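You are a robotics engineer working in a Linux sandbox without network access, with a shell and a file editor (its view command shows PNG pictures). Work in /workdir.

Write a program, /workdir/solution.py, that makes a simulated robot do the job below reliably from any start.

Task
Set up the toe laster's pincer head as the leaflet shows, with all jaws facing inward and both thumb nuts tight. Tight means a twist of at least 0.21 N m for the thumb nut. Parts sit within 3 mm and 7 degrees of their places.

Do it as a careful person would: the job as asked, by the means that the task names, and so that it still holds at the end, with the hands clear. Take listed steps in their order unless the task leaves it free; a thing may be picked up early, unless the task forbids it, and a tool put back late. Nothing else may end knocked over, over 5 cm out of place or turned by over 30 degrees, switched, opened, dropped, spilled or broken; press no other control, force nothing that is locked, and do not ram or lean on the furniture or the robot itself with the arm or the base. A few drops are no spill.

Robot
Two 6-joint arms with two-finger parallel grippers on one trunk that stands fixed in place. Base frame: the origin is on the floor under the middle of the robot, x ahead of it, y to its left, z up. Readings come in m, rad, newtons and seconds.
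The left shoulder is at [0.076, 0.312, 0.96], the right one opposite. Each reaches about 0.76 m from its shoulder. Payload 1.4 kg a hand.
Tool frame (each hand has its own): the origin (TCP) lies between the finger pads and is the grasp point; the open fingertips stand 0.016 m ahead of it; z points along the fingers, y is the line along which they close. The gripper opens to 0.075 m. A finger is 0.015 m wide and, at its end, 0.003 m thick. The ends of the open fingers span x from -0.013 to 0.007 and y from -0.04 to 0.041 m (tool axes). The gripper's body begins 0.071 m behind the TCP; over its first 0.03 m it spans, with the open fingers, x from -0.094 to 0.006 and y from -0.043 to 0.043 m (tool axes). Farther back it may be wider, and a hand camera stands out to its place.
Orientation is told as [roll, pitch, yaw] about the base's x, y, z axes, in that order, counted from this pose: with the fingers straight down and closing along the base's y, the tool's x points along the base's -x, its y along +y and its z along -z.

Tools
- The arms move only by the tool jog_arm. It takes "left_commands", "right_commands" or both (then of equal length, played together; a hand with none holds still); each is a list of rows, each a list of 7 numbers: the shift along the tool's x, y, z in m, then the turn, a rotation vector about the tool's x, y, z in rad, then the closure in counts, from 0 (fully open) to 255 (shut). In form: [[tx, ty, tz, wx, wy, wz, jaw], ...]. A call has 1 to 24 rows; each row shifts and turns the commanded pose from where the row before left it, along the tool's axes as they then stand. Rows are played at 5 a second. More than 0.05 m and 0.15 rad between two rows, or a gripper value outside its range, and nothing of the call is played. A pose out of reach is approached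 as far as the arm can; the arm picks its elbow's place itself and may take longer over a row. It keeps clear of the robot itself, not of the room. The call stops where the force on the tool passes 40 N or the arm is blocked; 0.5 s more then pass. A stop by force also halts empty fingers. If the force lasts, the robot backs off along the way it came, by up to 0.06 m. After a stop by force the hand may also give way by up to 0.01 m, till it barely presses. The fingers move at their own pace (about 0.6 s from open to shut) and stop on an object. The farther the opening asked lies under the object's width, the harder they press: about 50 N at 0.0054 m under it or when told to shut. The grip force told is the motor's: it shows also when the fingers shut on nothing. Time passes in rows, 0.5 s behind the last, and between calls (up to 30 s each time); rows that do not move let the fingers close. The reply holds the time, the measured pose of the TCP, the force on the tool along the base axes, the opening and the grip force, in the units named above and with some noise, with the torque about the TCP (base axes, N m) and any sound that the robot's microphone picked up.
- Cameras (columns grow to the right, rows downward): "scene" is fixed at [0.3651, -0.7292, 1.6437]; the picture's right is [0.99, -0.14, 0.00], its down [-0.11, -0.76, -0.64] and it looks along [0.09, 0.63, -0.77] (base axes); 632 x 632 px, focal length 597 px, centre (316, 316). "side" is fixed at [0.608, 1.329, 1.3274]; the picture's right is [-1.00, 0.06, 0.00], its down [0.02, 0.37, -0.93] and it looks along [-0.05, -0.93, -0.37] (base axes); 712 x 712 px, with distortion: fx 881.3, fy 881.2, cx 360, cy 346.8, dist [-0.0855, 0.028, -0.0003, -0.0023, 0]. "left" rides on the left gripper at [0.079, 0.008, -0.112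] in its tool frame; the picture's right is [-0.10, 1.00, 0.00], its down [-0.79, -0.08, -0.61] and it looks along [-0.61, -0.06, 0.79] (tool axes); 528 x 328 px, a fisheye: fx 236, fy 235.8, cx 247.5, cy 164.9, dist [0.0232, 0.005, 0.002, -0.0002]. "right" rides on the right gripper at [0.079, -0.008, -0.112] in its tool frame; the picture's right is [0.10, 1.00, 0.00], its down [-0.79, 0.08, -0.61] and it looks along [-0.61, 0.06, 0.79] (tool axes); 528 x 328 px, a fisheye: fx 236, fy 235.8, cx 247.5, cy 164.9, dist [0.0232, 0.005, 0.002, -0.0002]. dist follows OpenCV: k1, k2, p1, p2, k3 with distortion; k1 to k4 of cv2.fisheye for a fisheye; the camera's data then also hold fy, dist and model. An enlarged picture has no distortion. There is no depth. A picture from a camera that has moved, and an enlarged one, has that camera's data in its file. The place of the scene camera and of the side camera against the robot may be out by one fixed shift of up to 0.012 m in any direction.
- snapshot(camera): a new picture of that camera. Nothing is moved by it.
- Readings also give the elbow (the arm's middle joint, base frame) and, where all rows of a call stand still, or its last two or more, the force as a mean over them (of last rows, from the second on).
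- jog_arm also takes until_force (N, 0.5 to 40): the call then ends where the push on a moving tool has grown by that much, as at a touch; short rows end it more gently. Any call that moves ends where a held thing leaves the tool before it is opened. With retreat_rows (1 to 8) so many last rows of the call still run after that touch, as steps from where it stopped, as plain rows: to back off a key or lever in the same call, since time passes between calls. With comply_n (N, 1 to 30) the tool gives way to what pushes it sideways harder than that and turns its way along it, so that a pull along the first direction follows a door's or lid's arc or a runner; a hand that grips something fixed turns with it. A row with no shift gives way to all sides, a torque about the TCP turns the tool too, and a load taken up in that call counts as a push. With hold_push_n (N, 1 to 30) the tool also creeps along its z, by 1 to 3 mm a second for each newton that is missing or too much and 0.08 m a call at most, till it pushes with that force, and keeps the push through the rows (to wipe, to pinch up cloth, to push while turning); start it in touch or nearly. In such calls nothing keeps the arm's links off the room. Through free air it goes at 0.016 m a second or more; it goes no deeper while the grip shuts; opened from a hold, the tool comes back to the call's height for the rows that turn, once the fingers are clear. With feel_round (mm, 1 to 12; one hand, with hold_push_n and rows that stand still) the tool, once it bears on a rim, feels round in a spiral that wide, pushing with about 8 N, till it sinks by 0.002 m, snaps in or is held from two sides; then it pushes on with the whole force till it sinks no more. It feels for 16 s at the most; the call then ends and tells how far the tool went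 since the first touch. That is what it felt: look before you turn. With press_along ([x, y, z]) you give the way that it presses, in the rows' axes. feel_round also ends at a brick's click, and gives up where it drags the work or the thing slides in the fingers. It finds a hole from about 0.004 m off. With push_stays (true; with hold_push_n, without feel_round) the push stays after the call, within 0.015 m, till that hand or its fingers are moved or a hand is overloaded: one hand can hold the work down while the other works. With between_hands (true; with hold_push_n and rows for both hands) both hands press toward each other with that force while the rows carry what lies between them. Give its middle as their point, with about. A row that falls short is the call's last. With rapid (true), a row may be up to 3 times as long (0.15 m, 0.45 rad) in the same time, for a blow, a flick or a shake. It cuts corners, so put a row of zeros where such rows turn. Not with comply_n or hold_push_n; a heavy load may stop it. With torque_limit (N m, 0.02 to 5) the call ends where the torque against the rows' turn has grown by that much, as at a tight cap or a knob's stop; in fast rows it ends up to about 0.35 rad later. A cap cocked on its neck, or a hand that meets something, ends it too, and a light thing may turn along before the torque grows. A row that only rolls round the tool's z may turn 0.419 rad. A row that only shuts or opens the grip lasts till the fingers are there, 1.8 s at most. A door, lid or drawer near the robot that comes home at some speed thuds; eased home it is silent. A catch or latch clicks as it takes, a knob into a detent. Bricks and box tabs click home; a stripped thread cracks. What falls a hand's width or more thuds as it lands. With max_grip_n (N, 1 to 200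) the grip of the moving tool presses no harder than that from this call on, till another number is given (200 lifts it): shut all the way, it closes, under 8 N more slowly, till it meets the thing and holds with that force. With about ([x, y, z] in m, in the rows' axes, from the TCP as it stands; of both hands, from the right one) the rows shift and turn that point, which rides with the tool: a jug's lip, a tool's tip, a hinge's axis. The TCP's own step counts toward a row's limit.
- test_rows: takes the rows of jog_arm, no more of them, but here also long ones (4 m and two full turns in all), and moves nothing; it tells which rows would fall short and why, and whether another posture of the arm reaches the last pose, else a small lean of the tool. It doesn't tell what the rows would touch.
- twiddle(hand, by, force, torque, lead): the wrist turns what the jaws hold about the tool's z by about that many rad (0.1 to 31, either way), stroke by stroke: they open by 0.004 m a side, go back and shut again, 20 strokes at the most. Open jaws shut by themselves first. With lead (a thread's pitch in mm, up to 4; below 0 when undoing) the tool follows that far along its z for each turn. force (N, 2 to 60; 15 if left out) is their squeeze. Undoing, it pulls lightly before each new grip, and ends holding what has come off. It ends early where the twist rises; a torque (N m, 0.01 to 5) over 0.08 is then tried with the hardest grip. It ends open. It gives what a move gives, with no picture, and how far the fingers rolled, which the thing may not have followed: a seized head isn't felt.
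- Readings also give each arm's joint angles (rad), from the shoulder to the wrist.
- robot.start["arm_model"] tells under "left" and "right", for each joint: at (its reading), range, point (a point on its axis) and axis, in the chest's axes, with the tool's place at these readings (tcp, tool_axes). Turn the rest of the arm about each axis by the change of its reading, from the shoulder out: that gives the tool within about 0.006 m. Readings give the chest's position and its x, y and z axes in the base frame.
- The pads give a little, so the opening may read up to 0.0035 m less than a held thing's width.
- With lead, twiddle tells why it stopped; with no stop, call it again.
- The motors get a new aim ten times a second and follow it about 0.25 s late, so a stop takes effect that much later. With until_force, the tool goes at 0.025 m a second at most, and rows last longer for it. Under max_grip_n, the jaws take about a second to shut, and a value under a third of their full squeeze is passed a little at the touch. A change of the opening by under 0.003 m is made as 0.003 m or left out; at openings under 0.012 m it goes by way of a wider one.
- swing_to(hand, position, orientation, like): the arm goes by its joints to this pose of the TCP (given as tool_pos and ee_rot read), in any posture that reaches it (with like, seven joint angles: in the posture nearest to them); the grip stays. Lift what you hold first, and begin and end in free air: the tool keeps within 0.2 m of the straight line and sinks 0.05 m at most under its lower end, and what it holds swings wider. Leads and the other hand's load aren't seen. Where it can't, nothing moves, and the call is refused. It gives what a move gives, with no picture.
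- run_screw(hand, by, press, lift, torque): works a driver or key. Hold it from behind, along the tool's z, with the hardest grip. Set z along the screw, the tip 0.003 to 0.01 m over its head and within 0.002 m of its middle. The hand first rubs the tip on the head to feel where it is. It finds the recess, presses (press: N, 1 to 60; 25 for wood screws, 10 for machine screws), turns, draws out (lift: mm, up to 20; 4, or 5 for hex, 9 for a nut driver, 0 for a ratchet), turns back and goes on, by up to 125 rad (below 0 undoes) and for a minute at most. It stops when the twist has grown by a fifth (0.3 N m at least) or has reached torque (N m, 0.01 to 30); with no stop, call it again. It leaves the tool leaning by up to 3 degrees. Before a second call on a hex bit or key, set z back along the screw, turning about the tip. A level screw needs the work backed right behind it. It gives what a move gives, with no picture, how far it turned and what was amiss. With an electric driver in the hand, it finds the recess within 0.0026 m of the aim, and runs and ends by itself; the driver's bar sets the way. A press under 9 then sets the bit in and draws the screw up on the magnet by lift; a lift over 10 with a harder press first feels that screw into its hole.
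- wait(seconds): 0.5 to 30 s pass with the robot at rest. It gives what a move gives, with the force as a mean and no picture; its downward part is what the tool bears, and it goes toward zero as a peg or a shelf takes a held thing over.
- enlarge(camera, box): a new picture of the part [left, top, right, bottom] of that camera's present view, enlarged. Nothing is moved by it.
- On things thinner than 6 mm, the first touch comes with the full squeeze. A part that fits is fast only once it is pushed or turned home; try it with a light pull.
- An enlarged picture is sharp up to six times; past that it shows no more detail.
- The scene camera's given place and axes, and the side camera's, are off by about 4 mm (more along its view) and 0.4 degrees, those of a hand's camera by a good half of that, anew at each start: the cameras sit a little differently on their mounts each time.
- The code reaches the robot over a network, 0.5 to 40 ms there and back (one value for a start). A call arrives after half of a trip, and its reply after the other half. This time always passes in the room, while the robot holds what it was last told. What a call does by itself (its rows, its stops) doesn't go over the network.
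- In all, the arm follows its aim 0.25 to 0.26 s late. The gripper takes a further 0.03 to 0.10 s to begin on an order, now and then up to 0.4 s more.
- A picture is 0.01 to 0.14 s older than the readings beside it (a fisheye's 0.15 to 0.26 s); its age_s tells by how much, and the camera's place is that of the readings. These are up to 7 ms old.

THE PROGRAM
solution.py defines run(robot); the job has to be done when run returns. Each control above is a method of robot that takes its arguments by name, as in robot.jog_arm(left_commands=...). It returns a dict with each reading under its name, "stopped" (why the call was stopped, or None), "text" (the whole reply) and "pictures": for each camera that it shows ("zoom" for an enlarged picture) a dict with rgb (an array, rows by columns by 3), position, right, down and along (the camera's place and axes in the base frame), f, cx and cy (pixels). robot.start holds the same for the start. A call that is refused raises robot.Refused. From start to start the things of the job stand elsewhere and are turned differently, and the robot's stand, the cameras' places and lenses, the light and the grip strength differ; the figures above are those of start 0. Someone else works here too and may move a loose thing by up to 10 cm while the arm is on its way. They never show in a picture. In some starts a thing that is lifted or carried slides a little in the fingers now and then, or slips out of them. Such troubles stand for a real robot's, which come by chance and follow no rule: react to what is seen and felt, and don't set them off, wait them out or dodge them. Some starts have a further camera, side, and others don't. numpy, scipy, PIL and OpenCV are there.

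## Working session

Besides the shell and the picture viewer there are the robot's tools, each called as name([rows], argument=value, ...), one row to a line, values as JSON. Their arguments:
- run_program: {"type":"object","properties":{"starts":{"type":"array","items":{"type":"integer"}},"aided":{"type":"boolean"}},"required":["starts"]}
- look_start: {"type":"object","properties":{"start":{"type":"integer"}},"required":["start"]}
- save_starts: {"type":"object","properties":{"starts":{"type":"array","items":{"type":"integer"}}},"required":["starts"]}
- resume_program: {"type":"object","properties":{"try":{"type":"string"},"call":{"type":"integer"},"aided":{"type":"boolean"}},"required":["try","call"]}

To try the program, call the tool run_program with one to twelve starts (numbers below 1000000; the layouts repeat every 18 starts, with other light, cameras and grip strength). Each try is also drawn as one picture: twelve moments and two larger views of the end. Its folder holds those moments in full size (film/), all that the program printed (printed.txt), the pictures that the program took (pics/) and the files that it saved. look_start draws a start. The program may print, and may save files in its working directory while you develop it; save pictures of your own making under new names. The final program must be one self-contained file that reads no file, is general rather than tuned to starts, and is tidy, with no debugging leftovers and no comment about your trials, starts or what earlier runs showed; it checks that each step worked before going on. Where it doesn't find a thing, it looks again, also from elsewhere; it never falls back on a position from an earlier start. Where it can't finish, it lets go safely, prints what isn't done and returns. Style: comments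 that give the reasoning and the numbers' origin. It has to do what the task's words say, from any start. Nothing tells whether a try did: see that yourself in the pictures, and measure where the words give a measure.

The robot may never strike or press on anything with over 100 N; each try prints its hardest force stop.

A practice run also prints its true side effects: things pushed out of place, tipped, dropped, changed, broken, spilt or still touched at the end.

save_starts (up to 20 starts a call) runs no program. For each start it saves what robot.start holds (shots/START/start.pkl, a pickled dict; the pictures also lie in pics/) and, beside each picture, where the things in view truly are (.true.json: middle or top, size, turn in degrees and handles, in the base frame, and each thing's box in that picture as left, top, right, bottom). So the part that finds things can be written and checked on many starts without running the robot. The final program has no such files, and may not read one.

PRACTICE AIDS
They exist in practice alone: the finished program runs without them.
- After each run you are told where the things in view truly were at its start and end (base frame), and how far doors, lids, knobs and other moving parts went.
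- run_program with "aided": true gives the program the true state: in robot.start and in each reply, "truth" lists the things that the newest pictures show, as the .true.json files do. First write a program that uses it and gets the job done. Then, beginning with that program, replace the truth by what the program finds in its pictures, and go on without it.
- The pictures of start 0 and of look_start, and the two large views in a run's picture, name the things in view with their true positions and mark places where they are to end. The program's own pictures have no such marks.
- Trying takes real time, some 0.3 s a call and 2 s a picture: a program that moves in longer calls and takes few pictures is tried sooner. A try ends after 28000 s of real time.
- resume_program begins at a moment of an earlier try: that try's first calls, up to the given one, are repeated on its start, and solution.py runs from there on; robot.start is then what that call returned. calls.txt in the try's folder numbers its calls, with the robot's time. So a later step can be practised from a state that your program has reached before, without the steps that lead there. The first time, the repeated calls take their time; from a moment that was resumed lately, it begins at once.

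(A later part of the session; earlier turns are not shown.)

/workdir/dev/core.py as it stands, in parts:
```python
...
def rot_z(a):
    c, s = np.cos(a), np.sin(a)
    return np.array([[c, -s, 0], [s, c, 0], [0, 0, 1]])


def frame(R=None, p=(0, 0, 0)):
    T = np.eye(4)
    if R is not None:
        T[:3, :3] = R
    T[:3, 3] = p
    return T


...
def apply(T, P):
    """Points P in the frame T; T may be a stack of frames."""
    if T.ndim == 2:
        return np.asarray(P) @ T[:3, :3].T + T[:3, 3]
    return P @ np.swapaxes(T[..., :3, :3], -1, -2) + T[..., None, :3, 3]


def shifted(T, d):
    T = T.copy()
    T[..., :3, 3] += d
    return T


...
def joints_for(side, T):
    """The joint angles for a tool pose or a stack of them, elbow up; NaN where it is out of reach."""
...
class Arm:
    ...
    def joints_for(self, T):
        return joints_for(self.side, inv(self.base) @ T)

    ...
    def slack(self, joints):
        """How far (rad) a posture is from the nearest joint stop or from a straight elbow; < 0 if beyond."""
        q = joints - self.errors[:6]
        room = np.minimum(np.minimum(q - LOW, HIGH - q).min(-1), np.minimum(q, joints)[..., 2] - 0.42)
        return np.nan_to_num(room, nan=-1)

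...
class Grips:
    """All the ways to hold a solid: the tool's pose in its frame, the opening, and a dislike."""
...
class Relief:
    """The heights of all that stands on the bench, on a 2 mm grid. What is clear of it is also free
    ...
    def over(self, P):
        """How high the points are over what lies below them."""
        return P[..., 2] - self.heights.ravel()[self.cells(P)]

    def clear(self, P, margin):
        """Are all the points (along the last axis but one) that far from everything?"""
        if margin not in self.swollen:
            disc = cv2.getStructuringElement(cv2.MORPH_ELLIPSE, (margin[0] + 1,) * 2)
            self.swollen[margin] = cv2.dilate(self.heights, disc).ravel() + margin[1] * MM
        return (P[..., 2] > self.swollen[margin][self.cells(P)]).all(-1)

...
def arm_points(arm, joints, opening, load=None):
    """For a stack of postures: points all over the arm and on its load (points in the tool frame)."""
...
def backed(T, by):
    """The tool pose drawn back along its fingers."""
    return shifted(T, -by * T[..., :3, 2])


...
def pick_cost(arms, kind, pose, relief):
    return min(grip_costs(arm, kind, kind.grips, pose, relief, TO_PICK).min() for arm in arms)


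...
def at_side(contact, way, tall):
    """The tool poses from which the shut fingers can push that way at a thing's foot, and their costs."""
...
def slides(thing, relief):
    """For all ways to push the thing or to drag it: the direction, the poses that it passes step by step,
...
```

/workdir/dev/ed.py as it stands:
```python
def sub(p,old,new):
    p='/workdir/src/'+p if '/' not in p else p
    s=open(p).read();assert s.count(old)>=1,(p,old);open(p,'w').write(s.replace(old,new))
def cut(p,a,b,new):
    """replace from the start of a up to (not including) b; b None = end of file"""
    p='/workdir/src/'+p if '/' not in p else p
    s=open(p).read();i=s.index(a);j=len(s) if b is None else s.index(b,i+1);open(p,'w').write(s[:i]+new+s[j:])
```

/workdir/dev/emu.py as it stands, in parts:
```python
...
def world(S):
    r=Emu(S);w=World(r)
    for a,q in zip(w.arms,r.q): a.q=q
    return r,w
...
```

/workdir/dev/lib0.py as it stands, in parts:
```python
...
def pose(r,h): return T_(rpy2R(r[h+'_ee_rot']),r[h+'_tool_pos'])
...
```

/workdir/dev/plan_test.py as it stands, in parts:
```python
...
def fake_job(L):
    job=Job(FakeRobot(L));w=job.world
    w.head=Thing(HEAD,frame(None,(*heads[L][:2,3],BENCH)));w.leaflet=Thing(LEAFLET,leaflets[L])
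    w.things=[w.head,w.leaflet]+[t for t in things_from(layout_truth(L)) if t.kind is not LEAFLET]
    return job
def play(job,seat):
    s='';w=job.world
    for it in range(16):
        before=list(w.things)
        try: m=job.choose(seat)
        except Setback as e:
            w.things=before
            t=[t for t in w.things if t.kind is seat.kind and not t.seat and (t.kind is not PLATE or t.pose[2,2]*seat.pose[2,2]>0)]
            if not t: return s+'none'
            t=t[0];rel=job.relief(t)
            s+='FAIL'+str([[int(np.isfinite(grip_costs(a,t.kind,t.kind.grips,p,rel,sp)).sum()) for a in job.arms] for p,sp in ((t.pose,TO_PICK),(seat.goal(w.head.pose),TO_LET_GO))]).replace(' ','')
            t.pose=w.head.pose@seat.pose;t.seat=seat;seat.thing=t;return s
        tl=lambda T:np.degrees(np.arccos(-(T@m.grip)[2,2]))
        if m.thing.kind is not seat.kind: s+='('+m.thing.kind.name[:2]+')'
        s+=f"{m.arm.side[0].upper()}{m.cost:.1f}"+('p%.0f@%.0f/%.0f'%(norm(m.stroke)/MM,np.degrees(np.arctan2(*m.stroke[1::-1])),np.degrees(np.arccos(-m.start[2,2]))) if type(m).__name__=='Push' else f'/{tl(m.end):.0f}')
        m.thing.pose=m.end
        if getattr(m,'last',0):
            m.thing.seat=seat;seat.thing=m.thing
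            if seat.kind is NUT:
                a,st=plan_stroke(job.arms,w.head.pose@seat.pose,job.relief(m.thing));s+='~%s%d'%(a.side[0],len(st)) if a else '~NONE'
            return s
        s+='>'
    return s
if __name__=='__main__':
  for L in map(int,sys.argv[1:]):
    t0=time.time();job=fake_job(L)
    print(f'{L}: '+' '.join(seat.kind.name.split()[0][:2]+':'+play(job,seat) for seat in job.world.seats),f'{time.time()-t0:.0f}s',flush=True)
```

```bash
cd /workdir/dev; export OMP_NUM_THREADS=1 OPENBLAS_NUM_THREADS=1; python3 - <<'EOF'
from ed import *
sub('/workdir/dev/plan_test.py',"""  for L in map(int,sys.argv[1:]):
    t0=time.time();job=fake_job(L)
""","""  for L in sys.argv[1:]:
    n,dx,dy=(list(map(int,L.split(':')))+[0,0])[:3]
    t0=time.time();job=fake_job(n)
    for t in job.world.things: t.pose=shifted(t.pose,np.array([dx,dy,0])*MM)
""")
sub('/workdir/dev/plan_test.py',"('p%.0f@%.0f/%.0f'%(norm","(('d' if m.opening else 'p')+'%.0f@%.0f/%.0f'%(norm")
EOF
(python3 plan_test.py 10:8:-3 10:14:4 0:10:0 6:10:0 & python3 plan_test.py 11:-8:0 11:-4:6 17:10:0 15:8:0 13:-8:0; wait)
```

```text
10:8:-3: to:(in)L3.1d50@150/45>(in)L2.3d50@165/35>R4.3/0>R0.9/30 co:R3.8/29 co:L6.9/10>R3.8/29 si:R1.4/30 si:R3.2/29 si:L3.2/0>R0.2/10 si:R4.5/45 in:L4.0/40 la:R1.2/10 wi:L14.3/40>L8.2/20>L3.0/30 wi:R2.4/10 th:R2.4/30~l26 th:FAIL[[0,0],[121,1805]] 34s
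11:-8:0: to:R0.2/0 co:R3.7/24 co:FAIL[[0,0],[21,39]] si:R0.1/0 si:R0.1/0 si:R0.9/0 si:L4.0/20>L0.8/10 in:L5.3/0>L1.8/10 la:R0.6/0 wi:L6.2/0>L1.8/0 wi:R1.8/0 th:R0.7/10~l34 th:R0.9/10~r34 46s
10:14:4: to:(in)L3.1d50@150/45>(in)L2.3d50@165/35>R4.5/0>R1.1/30 co:R3.9/29 co:L7.0/10>R3.9/29 si:R1.7/30 si:R3.3/29 si:L3.3/0>R0.3/10 si:L3.1/0>R0.1/10 in:L5.0/40 la:R1.2/10 wi:L14.4/40>L8.3/20>L3.0/30 wi:R2.5/20 th:R2.4/30~l26 th:FAIL[[0,0],[128,1744]] 37s
11:-4:6: to:(co)L7.6p50@75/45>R0.4/0 co:R3.7/24 co:FAIL[[0,0],[21,41]] si:R0.2/0 si:R0.2/0 si:R2.3/10 si:L4.0/20>L0.7/10 in:L5.3/0>L1.8/10 la:R0.6/0 wi:L6.2/0>L1.8/0 wi:R1.8/0 th:R0.8/10~l34 th:R1.1/10~r34 45s
0:10:0: to:(wi)L3.1p50@180/35>R5.0/0>R2.0/50 co:R7.4/53 co:L7.9/10>R4.7/36 si:L5.9/53 si:R4.0/36 si:L6.6/0>R3.6/36 si:L4.1/45 in:R4.0/30 la:R0.3/20 wi:L11.0/40>L5.0/50 wi:R2.9/30 th:R3.0/40~l25 th:L4.8/50~r27 45s
17:10:0: to:R5.2/50>R0.7/10 co:R3.8/29 co:L5.1/0>R2.1/10 si:R0.3/0 si:R0.7/10 si:R0.9/20 si:R3.2/29 in:R8.8/20>R1.8/10 la:R4.7/30>R0.2/10 wi:L3.5/40 wi:R2.4/10 th:R1.0/10~r34 th:R1.0/10~r34 45s
15:8:0: to:(th)L7.1/30>L1.2/30 co:L1.4/0 co:R1.4/0 si:L0.6/0 si:R0.6/0 si:L3.6/29 si:L0.3/0 in:L5.3/0>L1.8/10 la:R1.1/0 wi:L7.1/10>L1.8/0 wi:R1.8/0 th:L0.6/0~l34 th:L1.6/10~r34 54s
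6:10:0: to:(in)L2.0d50@90/35>(th)R3.1d50@-105/45>(th)R6.4/40>(wi)L2.7p50@165/35>R0.3/20 co:R3.8/29 co:L6.3/40>R2.2/10 si:R0.7/10 si:R0.9/20 si:R1.3/30 si:R3.6/36 in:R6.3/30>R1.8/10 la:R0.1/10 wi:L3.3/30 wi:R2.3/10 th:R0.8/10~r30 th:R2.9/10~r34 94s
13:-8:0: to:(th)R5.9/10>R3.0p50@-105/20>R2.5p50@-120/20>R9.6/45>R3.1/22 co:R3.6/24 co:L3.6/22 si:R0.1/0 si:R0.1/0 si:R2.6/10 si:L0.8/10 in:L2.8/10 la:R0.2/10 wi:L6.6/0>L1.8/0 wi:R1.8/0 th:R0.7/10~l34 th:R0.6/0~r34 69s
```

```bash
cd /workdir/dev; export OMP_NUM_THREADS=1 OPENBLAS_NUM_THREADS=1; cat > an_push.py <<'EOF'
from plan_test import *
def dbg(job,t):
    relief,with_it=job.relief(t),job.relief()
    for way,poses,opening,T,dis in slides(t,relief):
        whole=min(len(poses),2)*PUSH_STEP*way+PUSH_GAP*way*(opening==0);s=''
        for arm in job.arms:
            joints=arm.joints_for(np.array([T,shifted(T,whole),backed(T,APPROACH),shifted(T,whole/2)]));k=np.flatnonzero(arm.slack(joints).min(0)>0.06);c=[len(k)]
            for n,(q,among) in enumerate(zip(joints,(with_it,relief)*2)):
                P=arm_points(arm,q[k],opening)
                if n!=2: P[(P[...,0]<TRUNK.corners[:,0].max()+6*MM)&(P[...,2]<TRUNK.corners[:,2].min()),2]=9
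                k=k[among.clear(P,Relief.TIGHT)];c.append(len(k))
            s+=str(c)
        print('%.0f'%np.degrees(np.arctan2(way[1],way[0])),opening,len(poses),len(T),s,np.array([pick_cost(job.arms,t.kind,p,relief) for p in poses[:4]]).round(1))
def mk(L,dx,dy):
    job=fake_job(L)
    for t in job.world.things: t.pose=shifted(t.pose,np.array([dx,dy,0])*MM)
    return job,job.world
if __name__=='__main__':
    job,w=mk(11,-8,0);dbg(job,min((t for t in w.things if t.kind is CORNER),key=lambda t:t.pose[0,3]))
    job,w=mk(10,8,-3);dbg(job,max((t for t in w.things if t.kind is NUT),key=lambda t:t.pose[0,3]))
EOF
python3 an_push.py | grep -v -E '^(1[0-9][0-9]|-1[3-9][0-9]) '
```

```text
0 0 8 950 [419, 0, 0, 0, 0][421, 0, 0, 0, 0] [1.4 0.  0.  0. ]
15 0 8 942 [412, 0, 0, 0, 0][430, 0, 0, 0, 0] [1.4 0.  0.  0. ]
30 0 8 952 [410, 0, 0, 0, 0][449, 0, 0, 0, 0] [2.2 0.1 0.  0. ]
45 0 8 964 [409, 0, 0, 0, 0][464, 0, 0, 0, 0] [inf 0.3 0.  0. ]
60 0 3 952 [423, 0, 0, 0, 0][466, 0, 0, 0, 0] [inf 1.4 inf]
75 0 5 942 [432, 0, 0, 0, 0][456, 0, 0, 0, 0] [inf inf 4.6 inf]
90 0 6 950 [448, 3, 1, 1, 1][453, 0, 0, 0, 0] [inf inf inf inf]
-90 0 8 950 [452, 0, 0, 0, 0][381, 0, 0, 0, 0] [inf inf inf inf]
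-75 0 7 942 [457, 0, 0, 0, 0][376, 0, 0, 0, 0] [inf inf 4.  1.4]
-60 0 8 952 [462, 0, 0, 0, 0][388, 0, 0, 0, 0] [inf 1.4 0.1 0. ]
-45 0 8 964 [463, 0, 0, 0, 0][398, 0, 0, 0, 0] [4.7 0.3 0.  0. ]
-30 0 8 952 [440, 0, 0, 0, 0][411, 0, 0, 0, 0] [2.2 0.1 0.  0. ]
-15 0 8 942 [420, 0, 0, 0, 0][408, 0, 0, 0, 0] [1.4 0.  0.  0. ]
0 0.075 3 368 [0, 0, 0, 0, 0][6, 0, 0, 0, 0] [inf inf inf]
0 0 3 518 [0, 0, 0, 0, 0][40, 0, 0, 0, 0] [inf inf inf]
15 0.075 3 368 [0, 0, 0, 0, 0][6, 0, 0, 0, 0] [inf inf inf]
15 0 3 513 [0, 0, 0, 0, 0][39, 0, 0, 0, 0] [inf inf inf]
30 0.075 3 368 [0, 0, 0, 0, 0][7, 0, 0, 0, 0] [inf inf inf]
30 0 3 513 [0, 0, 0, 0, 0][40, 0, 0, 0, 0] [inf inf inf]
45 0.075 4 368 [0, 0, 0, 0, 0][8, 0, 0, 0, 0] [inf inf inf inf]
45 0 4 514 [0, 0, 0, 0, 0][46, 0, 0, 0, 0] [inf inf inf inf]
60 0.075 5 368 [0, 0, 0, 0, 0][11, 0, 0, 0, 0] [inf inf inf inf]
60 0 5 513 [0, 0, 0, 0, 0][51, 0, 0, 0, 0] [inf inf inf inf]
75 0.075 8 368 [0, 0, 0, 0, 0][17, 0, 0, 0, 0] [inf inf inf inf]
75 0 8 513 [0, 0, 0, 0, 0][56, 3, 0, 0, 0] [inf inf inf inf]
90 0.075 7 368 [0, 0, 0, 0, 0][29, 0, 0, 0, 0] [inf inf inf inf]
90 0 7 518 [0, 0, 0, 0, 0][57, 8, 0, 0, 0] [inf inf inf inf]
-120 0.075 1 368 [0, 0, 0, 0, 0][38, 0, 0, 0, 0] [inf]
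-120 0 1 513 [0, 0, 0, 0, 0][30, 0, 0, 0, 0] [inf]
-105 0.075 2 368 [0, 0, 0, 0, 0][38, 0, 0, 0, 0] [inf 2.7]
-105 0 2 513 [0, 0, 0, 0, 0][40, 0, 0, 0, 0] [inf 2.7]
-90 0.075 8 368 [0, 0, 0, 0, 0][35, 0, 0, 0, 0] [2.4 1.5 1.4 1.3]
-90 0 8 518 [0, 0, 0, 0, 0][49, 0, 0, 0, 0] [2.4 1.5 1.4 1.3]
-75 0.075 8 368 [0, 0, 0, 0, 0][31, 0, 0, 0, 0] [2.1 1.5 1.5 1.7]
-75 0 8 513 [0, 0, 0, 0, 0][56, 0, 0, 0, 0] [2.1 1.5 1.5 1.7]
-60 0.075 7 368 [0, 0, 0, 0, 0][21, 0, 0, 0, 0] [2.7 2.  2.1 2.5]
-60 0 7 513 [0, 0, 0, 0, 0][60, 0, 0, 0, 0] [2.7 2.  2.1 2.5]
-45 0.075 4 368 [0, 0, 0, 0, 0][16, 0, 0, 0, 0] [inf inf inf inf]
-45 0 4 514 [0, 0, 0, 0, 0][54, 0, 0, 0, 0] [inf inf inf inf]
-30 0.075 3 368 [0, 0, 0, 0, 0][10, 0, 0, 0, 0] [inf inf inf]
-30 0 3 513 [0, 0, 0, 0, 0][50, 0, 0, 0, 0] [inf inf inf]
-15 0.075 3 368 [0, 0, 0, 0, 0][8, 0, 0, 0, 0] [inf inf inf]
-15 0 3 513 [0, 0, 0, 0, 0][43, 0, 0, 0, 0] [inf inf inf]
```

```bash
cd /workdir/dev; export OMP_NUM_THREADS=1 OPENBLAS_NUM_THREADS=1; cat > an_duck.py <<'EOF'
from an_push import *
def test(dx,pinches,ez):
    job,w=mk(11,dx,0);t=min((t for t in w.things if t.kind is CORNER),key=lambda t:t.pose[0,3])
    w.things=[x for x in w.things if x.kind is not TOE]
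    rel=job.relief(t);G=Grips(CORNER.solid,pinches,(1,-1));out=[]
    tools=t.pose@G.poses;k=tools[:,2,2]<-.25;tools,W=tools[k],G.widths[k]
    for arm in job.arms:
        J=arm.joints_for(np.array([tools,backed(tools,APPROACH/3),backed(tools,APPROACH)]));k=np.flatnonzero(arm.slack(J).min(0)>0.06);c=[]
        for m in (Relief.BARE,Relief.TIGHT,Relief.FAIR,Relief.AMPLE):
            for n,q in enumerate(J):
                P=arm_points(arm,q[k],W[k]+TO_PICK)
                if n<2: P[(P[...,0]<0.186)&(P[...,2]<ez),2]=9
                k=k[rel.clear(P,m)]
            c.append(len(k))
            if len(k): last=tools[k[0]][:3,2].round(2)
        out.append((c,last if c[0] else ''))
    return out
for z in (38,22,12):
    for dx in (0,-8):
        print(z,dx,test(dx,[((0,0,z),EY,16,0),((0,0,z),EX,18,0)],0.782))
EOF
python3 an_duck.py
```

```text
38 0 [([0, 0, 0, 0], ''), ([0, 0, 0, 0], '')]
38 -8 [([0, 0, 0, 0], ''), ([0, 0, 0, 0], '')]
22 0 [([0, 0, 0, 0], ''), ([0, 0, 0, 0], '')]
22 -8 [([0, 0, 0, 0], ''), ([0, 0, 0, 0], '')]
12 0 [([0, 0, 0, 0], ''), ([0, 0, 0, 0], '')]
12 -8 [([0, 0, 0, 0], ''), ([0, 0, 0, 0], '')]
```

```bash
cd /workdir/dev; export OMP_NUM_THREADS=1 OPENBLAS_NUM_THREADS=1; cat > an_duck.py <<'EOF'
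from an_push import *
def test(dx,pinches,ez):
    job,w=mk(11,dx,0);t=min((t for t in w.things if t.kind is CORNER),key=lambda t:t.pose[0,3])
    w.things=[x for x in w.things if x.kind is not TOE]
    rel=job.relief(t);G=Grips(CORNER.solid,pinches,(1,-1));out=[]
    tools=t.pose@G.poses;k=(tools[:,2,2]<-.25)&(tools[:,0,2]<0);tools,W=tools[k],G.widths[k]
    for arm in job.arms:
        J=arm.joints_for(np.array([tools,backed(tools,APPROACH/3),backed(tools,APPROACH)]))
        for n in np.flatnonzero(arm.slack(J).min(0)>0.06):
            P=arm_points(arm,J[0,n][None],W[n]+TO_PICK)[0];P[(P[...,0]<0.186)&(P[...,2]<ez),2]=9
            bad=rel.over(P)<1.4*MM;L=apply(inv(tools[n]),P[bad])/MM
            out.append((bad.sum(),arm.side,tools[n][:3,2].round(2),tools[n][:3,0].round(2),L.mean(0).round(),(P[bad].min(0,initial=9)/MM).round(),(P[bad].max(0,initial=0)/MM).round()))
    for o in sorted(out,key=lambda o:o[0])[:7]: print('  ',*o)
for z in (38,15):
    print(z);test(0,[((0,0,z),EY,16,0),((0,0,z),EX,18,0)],0.782)
EOF
python3 an_duck.py 2>/dev/null
```

```text
38
   281 left [-0.69 -0.64 -0.34] [-0.25 -0.23  0.94] [-74.  -1. -71.] [165.  48. 687.] [422. 191. 820.]
15
   43 right [-0.44  0.47 -0.77] [-0.52  0.56  0.64] [-64.   9. -53.] [172. -55. 742.] [300.  12. 822.]
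   54 left [-0.37 -0.34 -0.87] [-0.63 -0.59  0.5 ] [-30.  26. -48.] [169.  57. 772.] [363. 133. 829.]
   56 right [-0.44  0.47 -0.77] [-0.52  0.56  0.64] [-57.   3. -53.] [173. -76. 740.] [297.  11. 819.]
   82 right [-0.44  0.47 -0.77] [-0.52  0.56  0.64] [-62.   2. -52.] [171. -73. 735.] [295.  53. 814.]
   88 left [-0.47 -0.44 -0.77] [-0.56 -0.52  0.64] [-68.  24. -55.] [176.  59. 742.] [355. 158. 818.]
   107 left [-0.47 -0.44 -0.77] [-0.56 -0.52  0.64] [-66.  18. -54.] [173.  55. 740.] [351. 155. 817.]
   114 right [-0.52  0.56 -0.64] [-0.44  0.47  0.77] [-86.   7. -63.] [219. -93. 722.] [314.   2. 789.]
```

```bash
cd /workdir/dev; export OMP_NUM_THREADS=1 OPENBLAS_NUM_THREADS=1; cat > an_duck.py <<'EOF'
from an_push import *
A=np.array([frame(rot(tilt*DEG*rot_z(az*DEG)@EX)@rot_z(roll*DEG)@DOWN) for tilt in range(20,66,7) for az in range(0,360,15) for roll in range(0,360,15)])
core.ATTITUDES=A;core.SHUT_TIPS=apply(A,np.vstack([FINGER_POINTS,FINGER_POINTS*[1,-1,1]])[np.tile(FINGER_POINTS[:,2]>-0.04,2)][::2]);core.SLANTS=0.3*(np.arccos(-A[:,2,2])/(45*DEG))**2
for dx in (0,-6):
    job,w=mk(11,dx,0);t=min((t for t in w.things if t.kind is CORNER),key=lambda t:t.pose[0,3]);w.things=[x for x in w.things if x.kind is not TOE]
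    relief,with_it=job.relief(t),job.relief()
    for a in (30,45,60,75,-30,-45,-60,-75):
        way=rot_z(a*DEG)@EX;T,dis=core.at_side(np.r_[t.pose[:2,3]-0.009*way[:2],BENCH],way,0.074);s=''
        for arm in job.arms:
            joints=arm.joints_for(np.array([T,shifted(T,0.037*way),backed(T,APPROACH)]));k=np.flatnonzero((arm.slack(joints).min(0)>0.06)&(T[:,0,2]<0));c=[len(k)]
            for m in (Relief.BARE,Relief.TIGHT,Relief.FAIR):
              for n,(q,among) in enumerate(zip(joints,(with_it,relief)*2)):
                ok=[]
                for x in np.array_split(k,len(k)//300+1):
                    P=arm_points(arm,q[x],0)
                    if n!=2: P[(P[...,0]<0.182)&(P[...,2]<0.78),2]=9
                    ok.append(among.clear(P,m))
                k=k[np.concatenate(ok)]
              c.append(len(k))
            s+=str(c)+(str(T[k[0],:3,2].round(2)) if len(k) else '')
        print(dx,a,s)
EOF
python3 an_duck.py 2>/dev/null
```

```text
0 30 [1084, 0, 0, 0][1080, 0, 0, 0]
0 45 [1118, 0, 0, 0][1201, 0, 0, 0]
0 60 [1175, 0, 0, 0][1285, 0, 0, 0]
0 75 [1234, 10, 4, 2][-0.72 -0.19 -0.67][1307, 0, 0, 0]
0 -30 [1247, 0, 0, 0][825, 0, 0, 0]
0 -45 [1367, 0, 0, 0][812, 0, 0, 0]
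0 -60 [1449, 0, 0, 0][836, 0, 0, 0]
0 -75 [1508, 1, 0, 0][885, 0, 0, 0]
-6 30 [1092, 0, 0, 0][1088, 0, 0, 0]
-6 45 [1132, 0, 0, 0][1213, 0, 0, 0]
-6 60 [1200, 0, 0, 0][1295, 0, 0, 0]
-6 75 [1260, 2, 1, 1][-0.72 -0.19 -0.67][1321, 0, 0, 0]
-6 -30 [1235, 0, 0, 0][831, 0, 0, 0]
-6 -45 [1355, 0, 0, 0][823, 0, 0, 0]
-6 -60 [1456, 0, 0, 0][845, 0, 0, 0]
-6 -75 [1517, 0, 0, 0][904, 0, 0, 0]
```

```bash
cd /workdir/dev; export OMP_NUM_THREADS=1 OPENBLAS_NUM_THREADS=1; cat > an_top.py <<'EOF'
from an_push import *
az,pitch,lean=np.mgrid[0:360:10,25:56:5,-15:16:15].reshape(3,-1)
R=np.vstack([Rotation.from_euler('ZXY',np.c_[az,lean,s*pitch]*DEG).as_matrix()@DOWN for s in (1,-1)])
A=np.tile(np.eye(4),(len(R),1,1));A[:,:3,:3]=R
for L,dx,dy in ((10,8,-3),(10,14,4),(6,10,0)):
  job,w=mk(L,dx,dy);t=max((t for t in w.things if t.kind is NUT),key=lambda t:t.pose[0,3]);rel=job.relief()
  for opening,s in ((0,0),(OPEN,1),(OPEN,-1),(0.04,1),(0.04,-1)):
    corner=TIP+s*(opening/2+1.5*MM)*EY-6.5*MM*np.sign(A[:,2,:1])*EX
    T=shifted(A,t.pose[:3,3]+0.019*EZ-apply(A,corner[:,None])[:,0]);arm=job.arms[1]
    J=arm.joints_for(np.array([T,backed(T,APPROACH)]));k=np.flatnonzero(arm.slack(J).min(0)>0.06);c=[len(k)]
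    for m in (Relief.TIGHT,Relief.FAIR,Relief.AMPLE):
        for q in J: k=k[rel.clear(arm_points(arm,q[k],opening),(m[0],0.5))]
        c.append((len(k),round(J[0,k,2].max(initial=0),2)))
    print(L,dx,opening,s,c)
EOF
python3 an_top.py | sed 's/np.float64//g'
```

```text
10 8 0 0 [101, (1, (0.67)), (0, (0.0)), (0, (0.0))]
10 8 0.075 1 [115, (1, (0.53)), (0, (0.0)), (0, (0.0))]
10 8 0.075 -1 [115, (1, (0.82)), (0, (0.0)), (0, (0.0))]
10 8 0.04 1 [99, (2, (0.74)), (1, (0.66)), (0, (0.0))]
10 8 0.04 -1 [106, (1, (0.96)), (0, (0.0)), (0, (0.0))]
10 14 0 0 [81, (0, (0.0)), (0, (0.0)), (0, (0.0))]
10 14 0.075 1 [99, (0, (0.0)), (0, (0.0)), (0, (0.0))]
10 14 0.075 -1 [98, (1, (0.73)), (0, (0.0)), (0, (0.0))]
10 14 0.04 1 [86, (2, (0.63)), (1, (0.53)), (0, (0.0))]
10 14 0.04 -1 [92, (0, (0.0)), (0, (0.0)), (0, (0.0))]
6 10 0 0 [67, (7, (0.69)), (7, (0.69)), (6, (0.69))]
6 10 0.075 1 [81, (7, (0.79)), (6, (0.79)), (6, (0.79))]
6 10 0.075 -1 [76, (6, (0.78)), (5, (0.71)), (5, (0.71))]
6 10 0.04 1 [68, (9, (0.75)), (8, (0.75)), (7, (0.75))]
6 10 0.04 -1 [69, (9, (0.75)), (8, (0.75)), (6, (0.75))]
```

```bash
cd /workdir; wc -l src/*; cat dev/build.py; cat dev/brief.sh
```

```text
   266 src/a_geom.py
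   104 src/b_models.py
   210 src/c_vision.py
   396 src/d_arm.py
   167 src/e_kit.py
   368 src/f_plan.py
   328 src/g_world.py
   574 src/h_job.py
  2413 total
import glob,sys
def build(out='/workdir/dev/core.py',extra=''):
    s=''.join(open(f).read() for f in sorted(glob.glob('/workdir/src/[a-z]_*.py')))
    open(out,'w').write(s+extra)
if __name__=='__main__':
    build()
    if len(sys.argv)>1 and sys.argv[1]=='final': build('/workdir/solution.py')
#!/bin/bash
# setbacks and outcome of runs
for d in "$@"; do echo "== $d"; grep -E 'Setback|STOP|SHORT|SOUND|PUSH|SHED|NO WAY|Not done|set up|END|Traceback|Error|prove|^FILL' /workdir/runs/$d/o.txt | cut -c1-130 | awk '/^FILL/{f=$0;next}{if(f){print f;f=""};print}'; done
```

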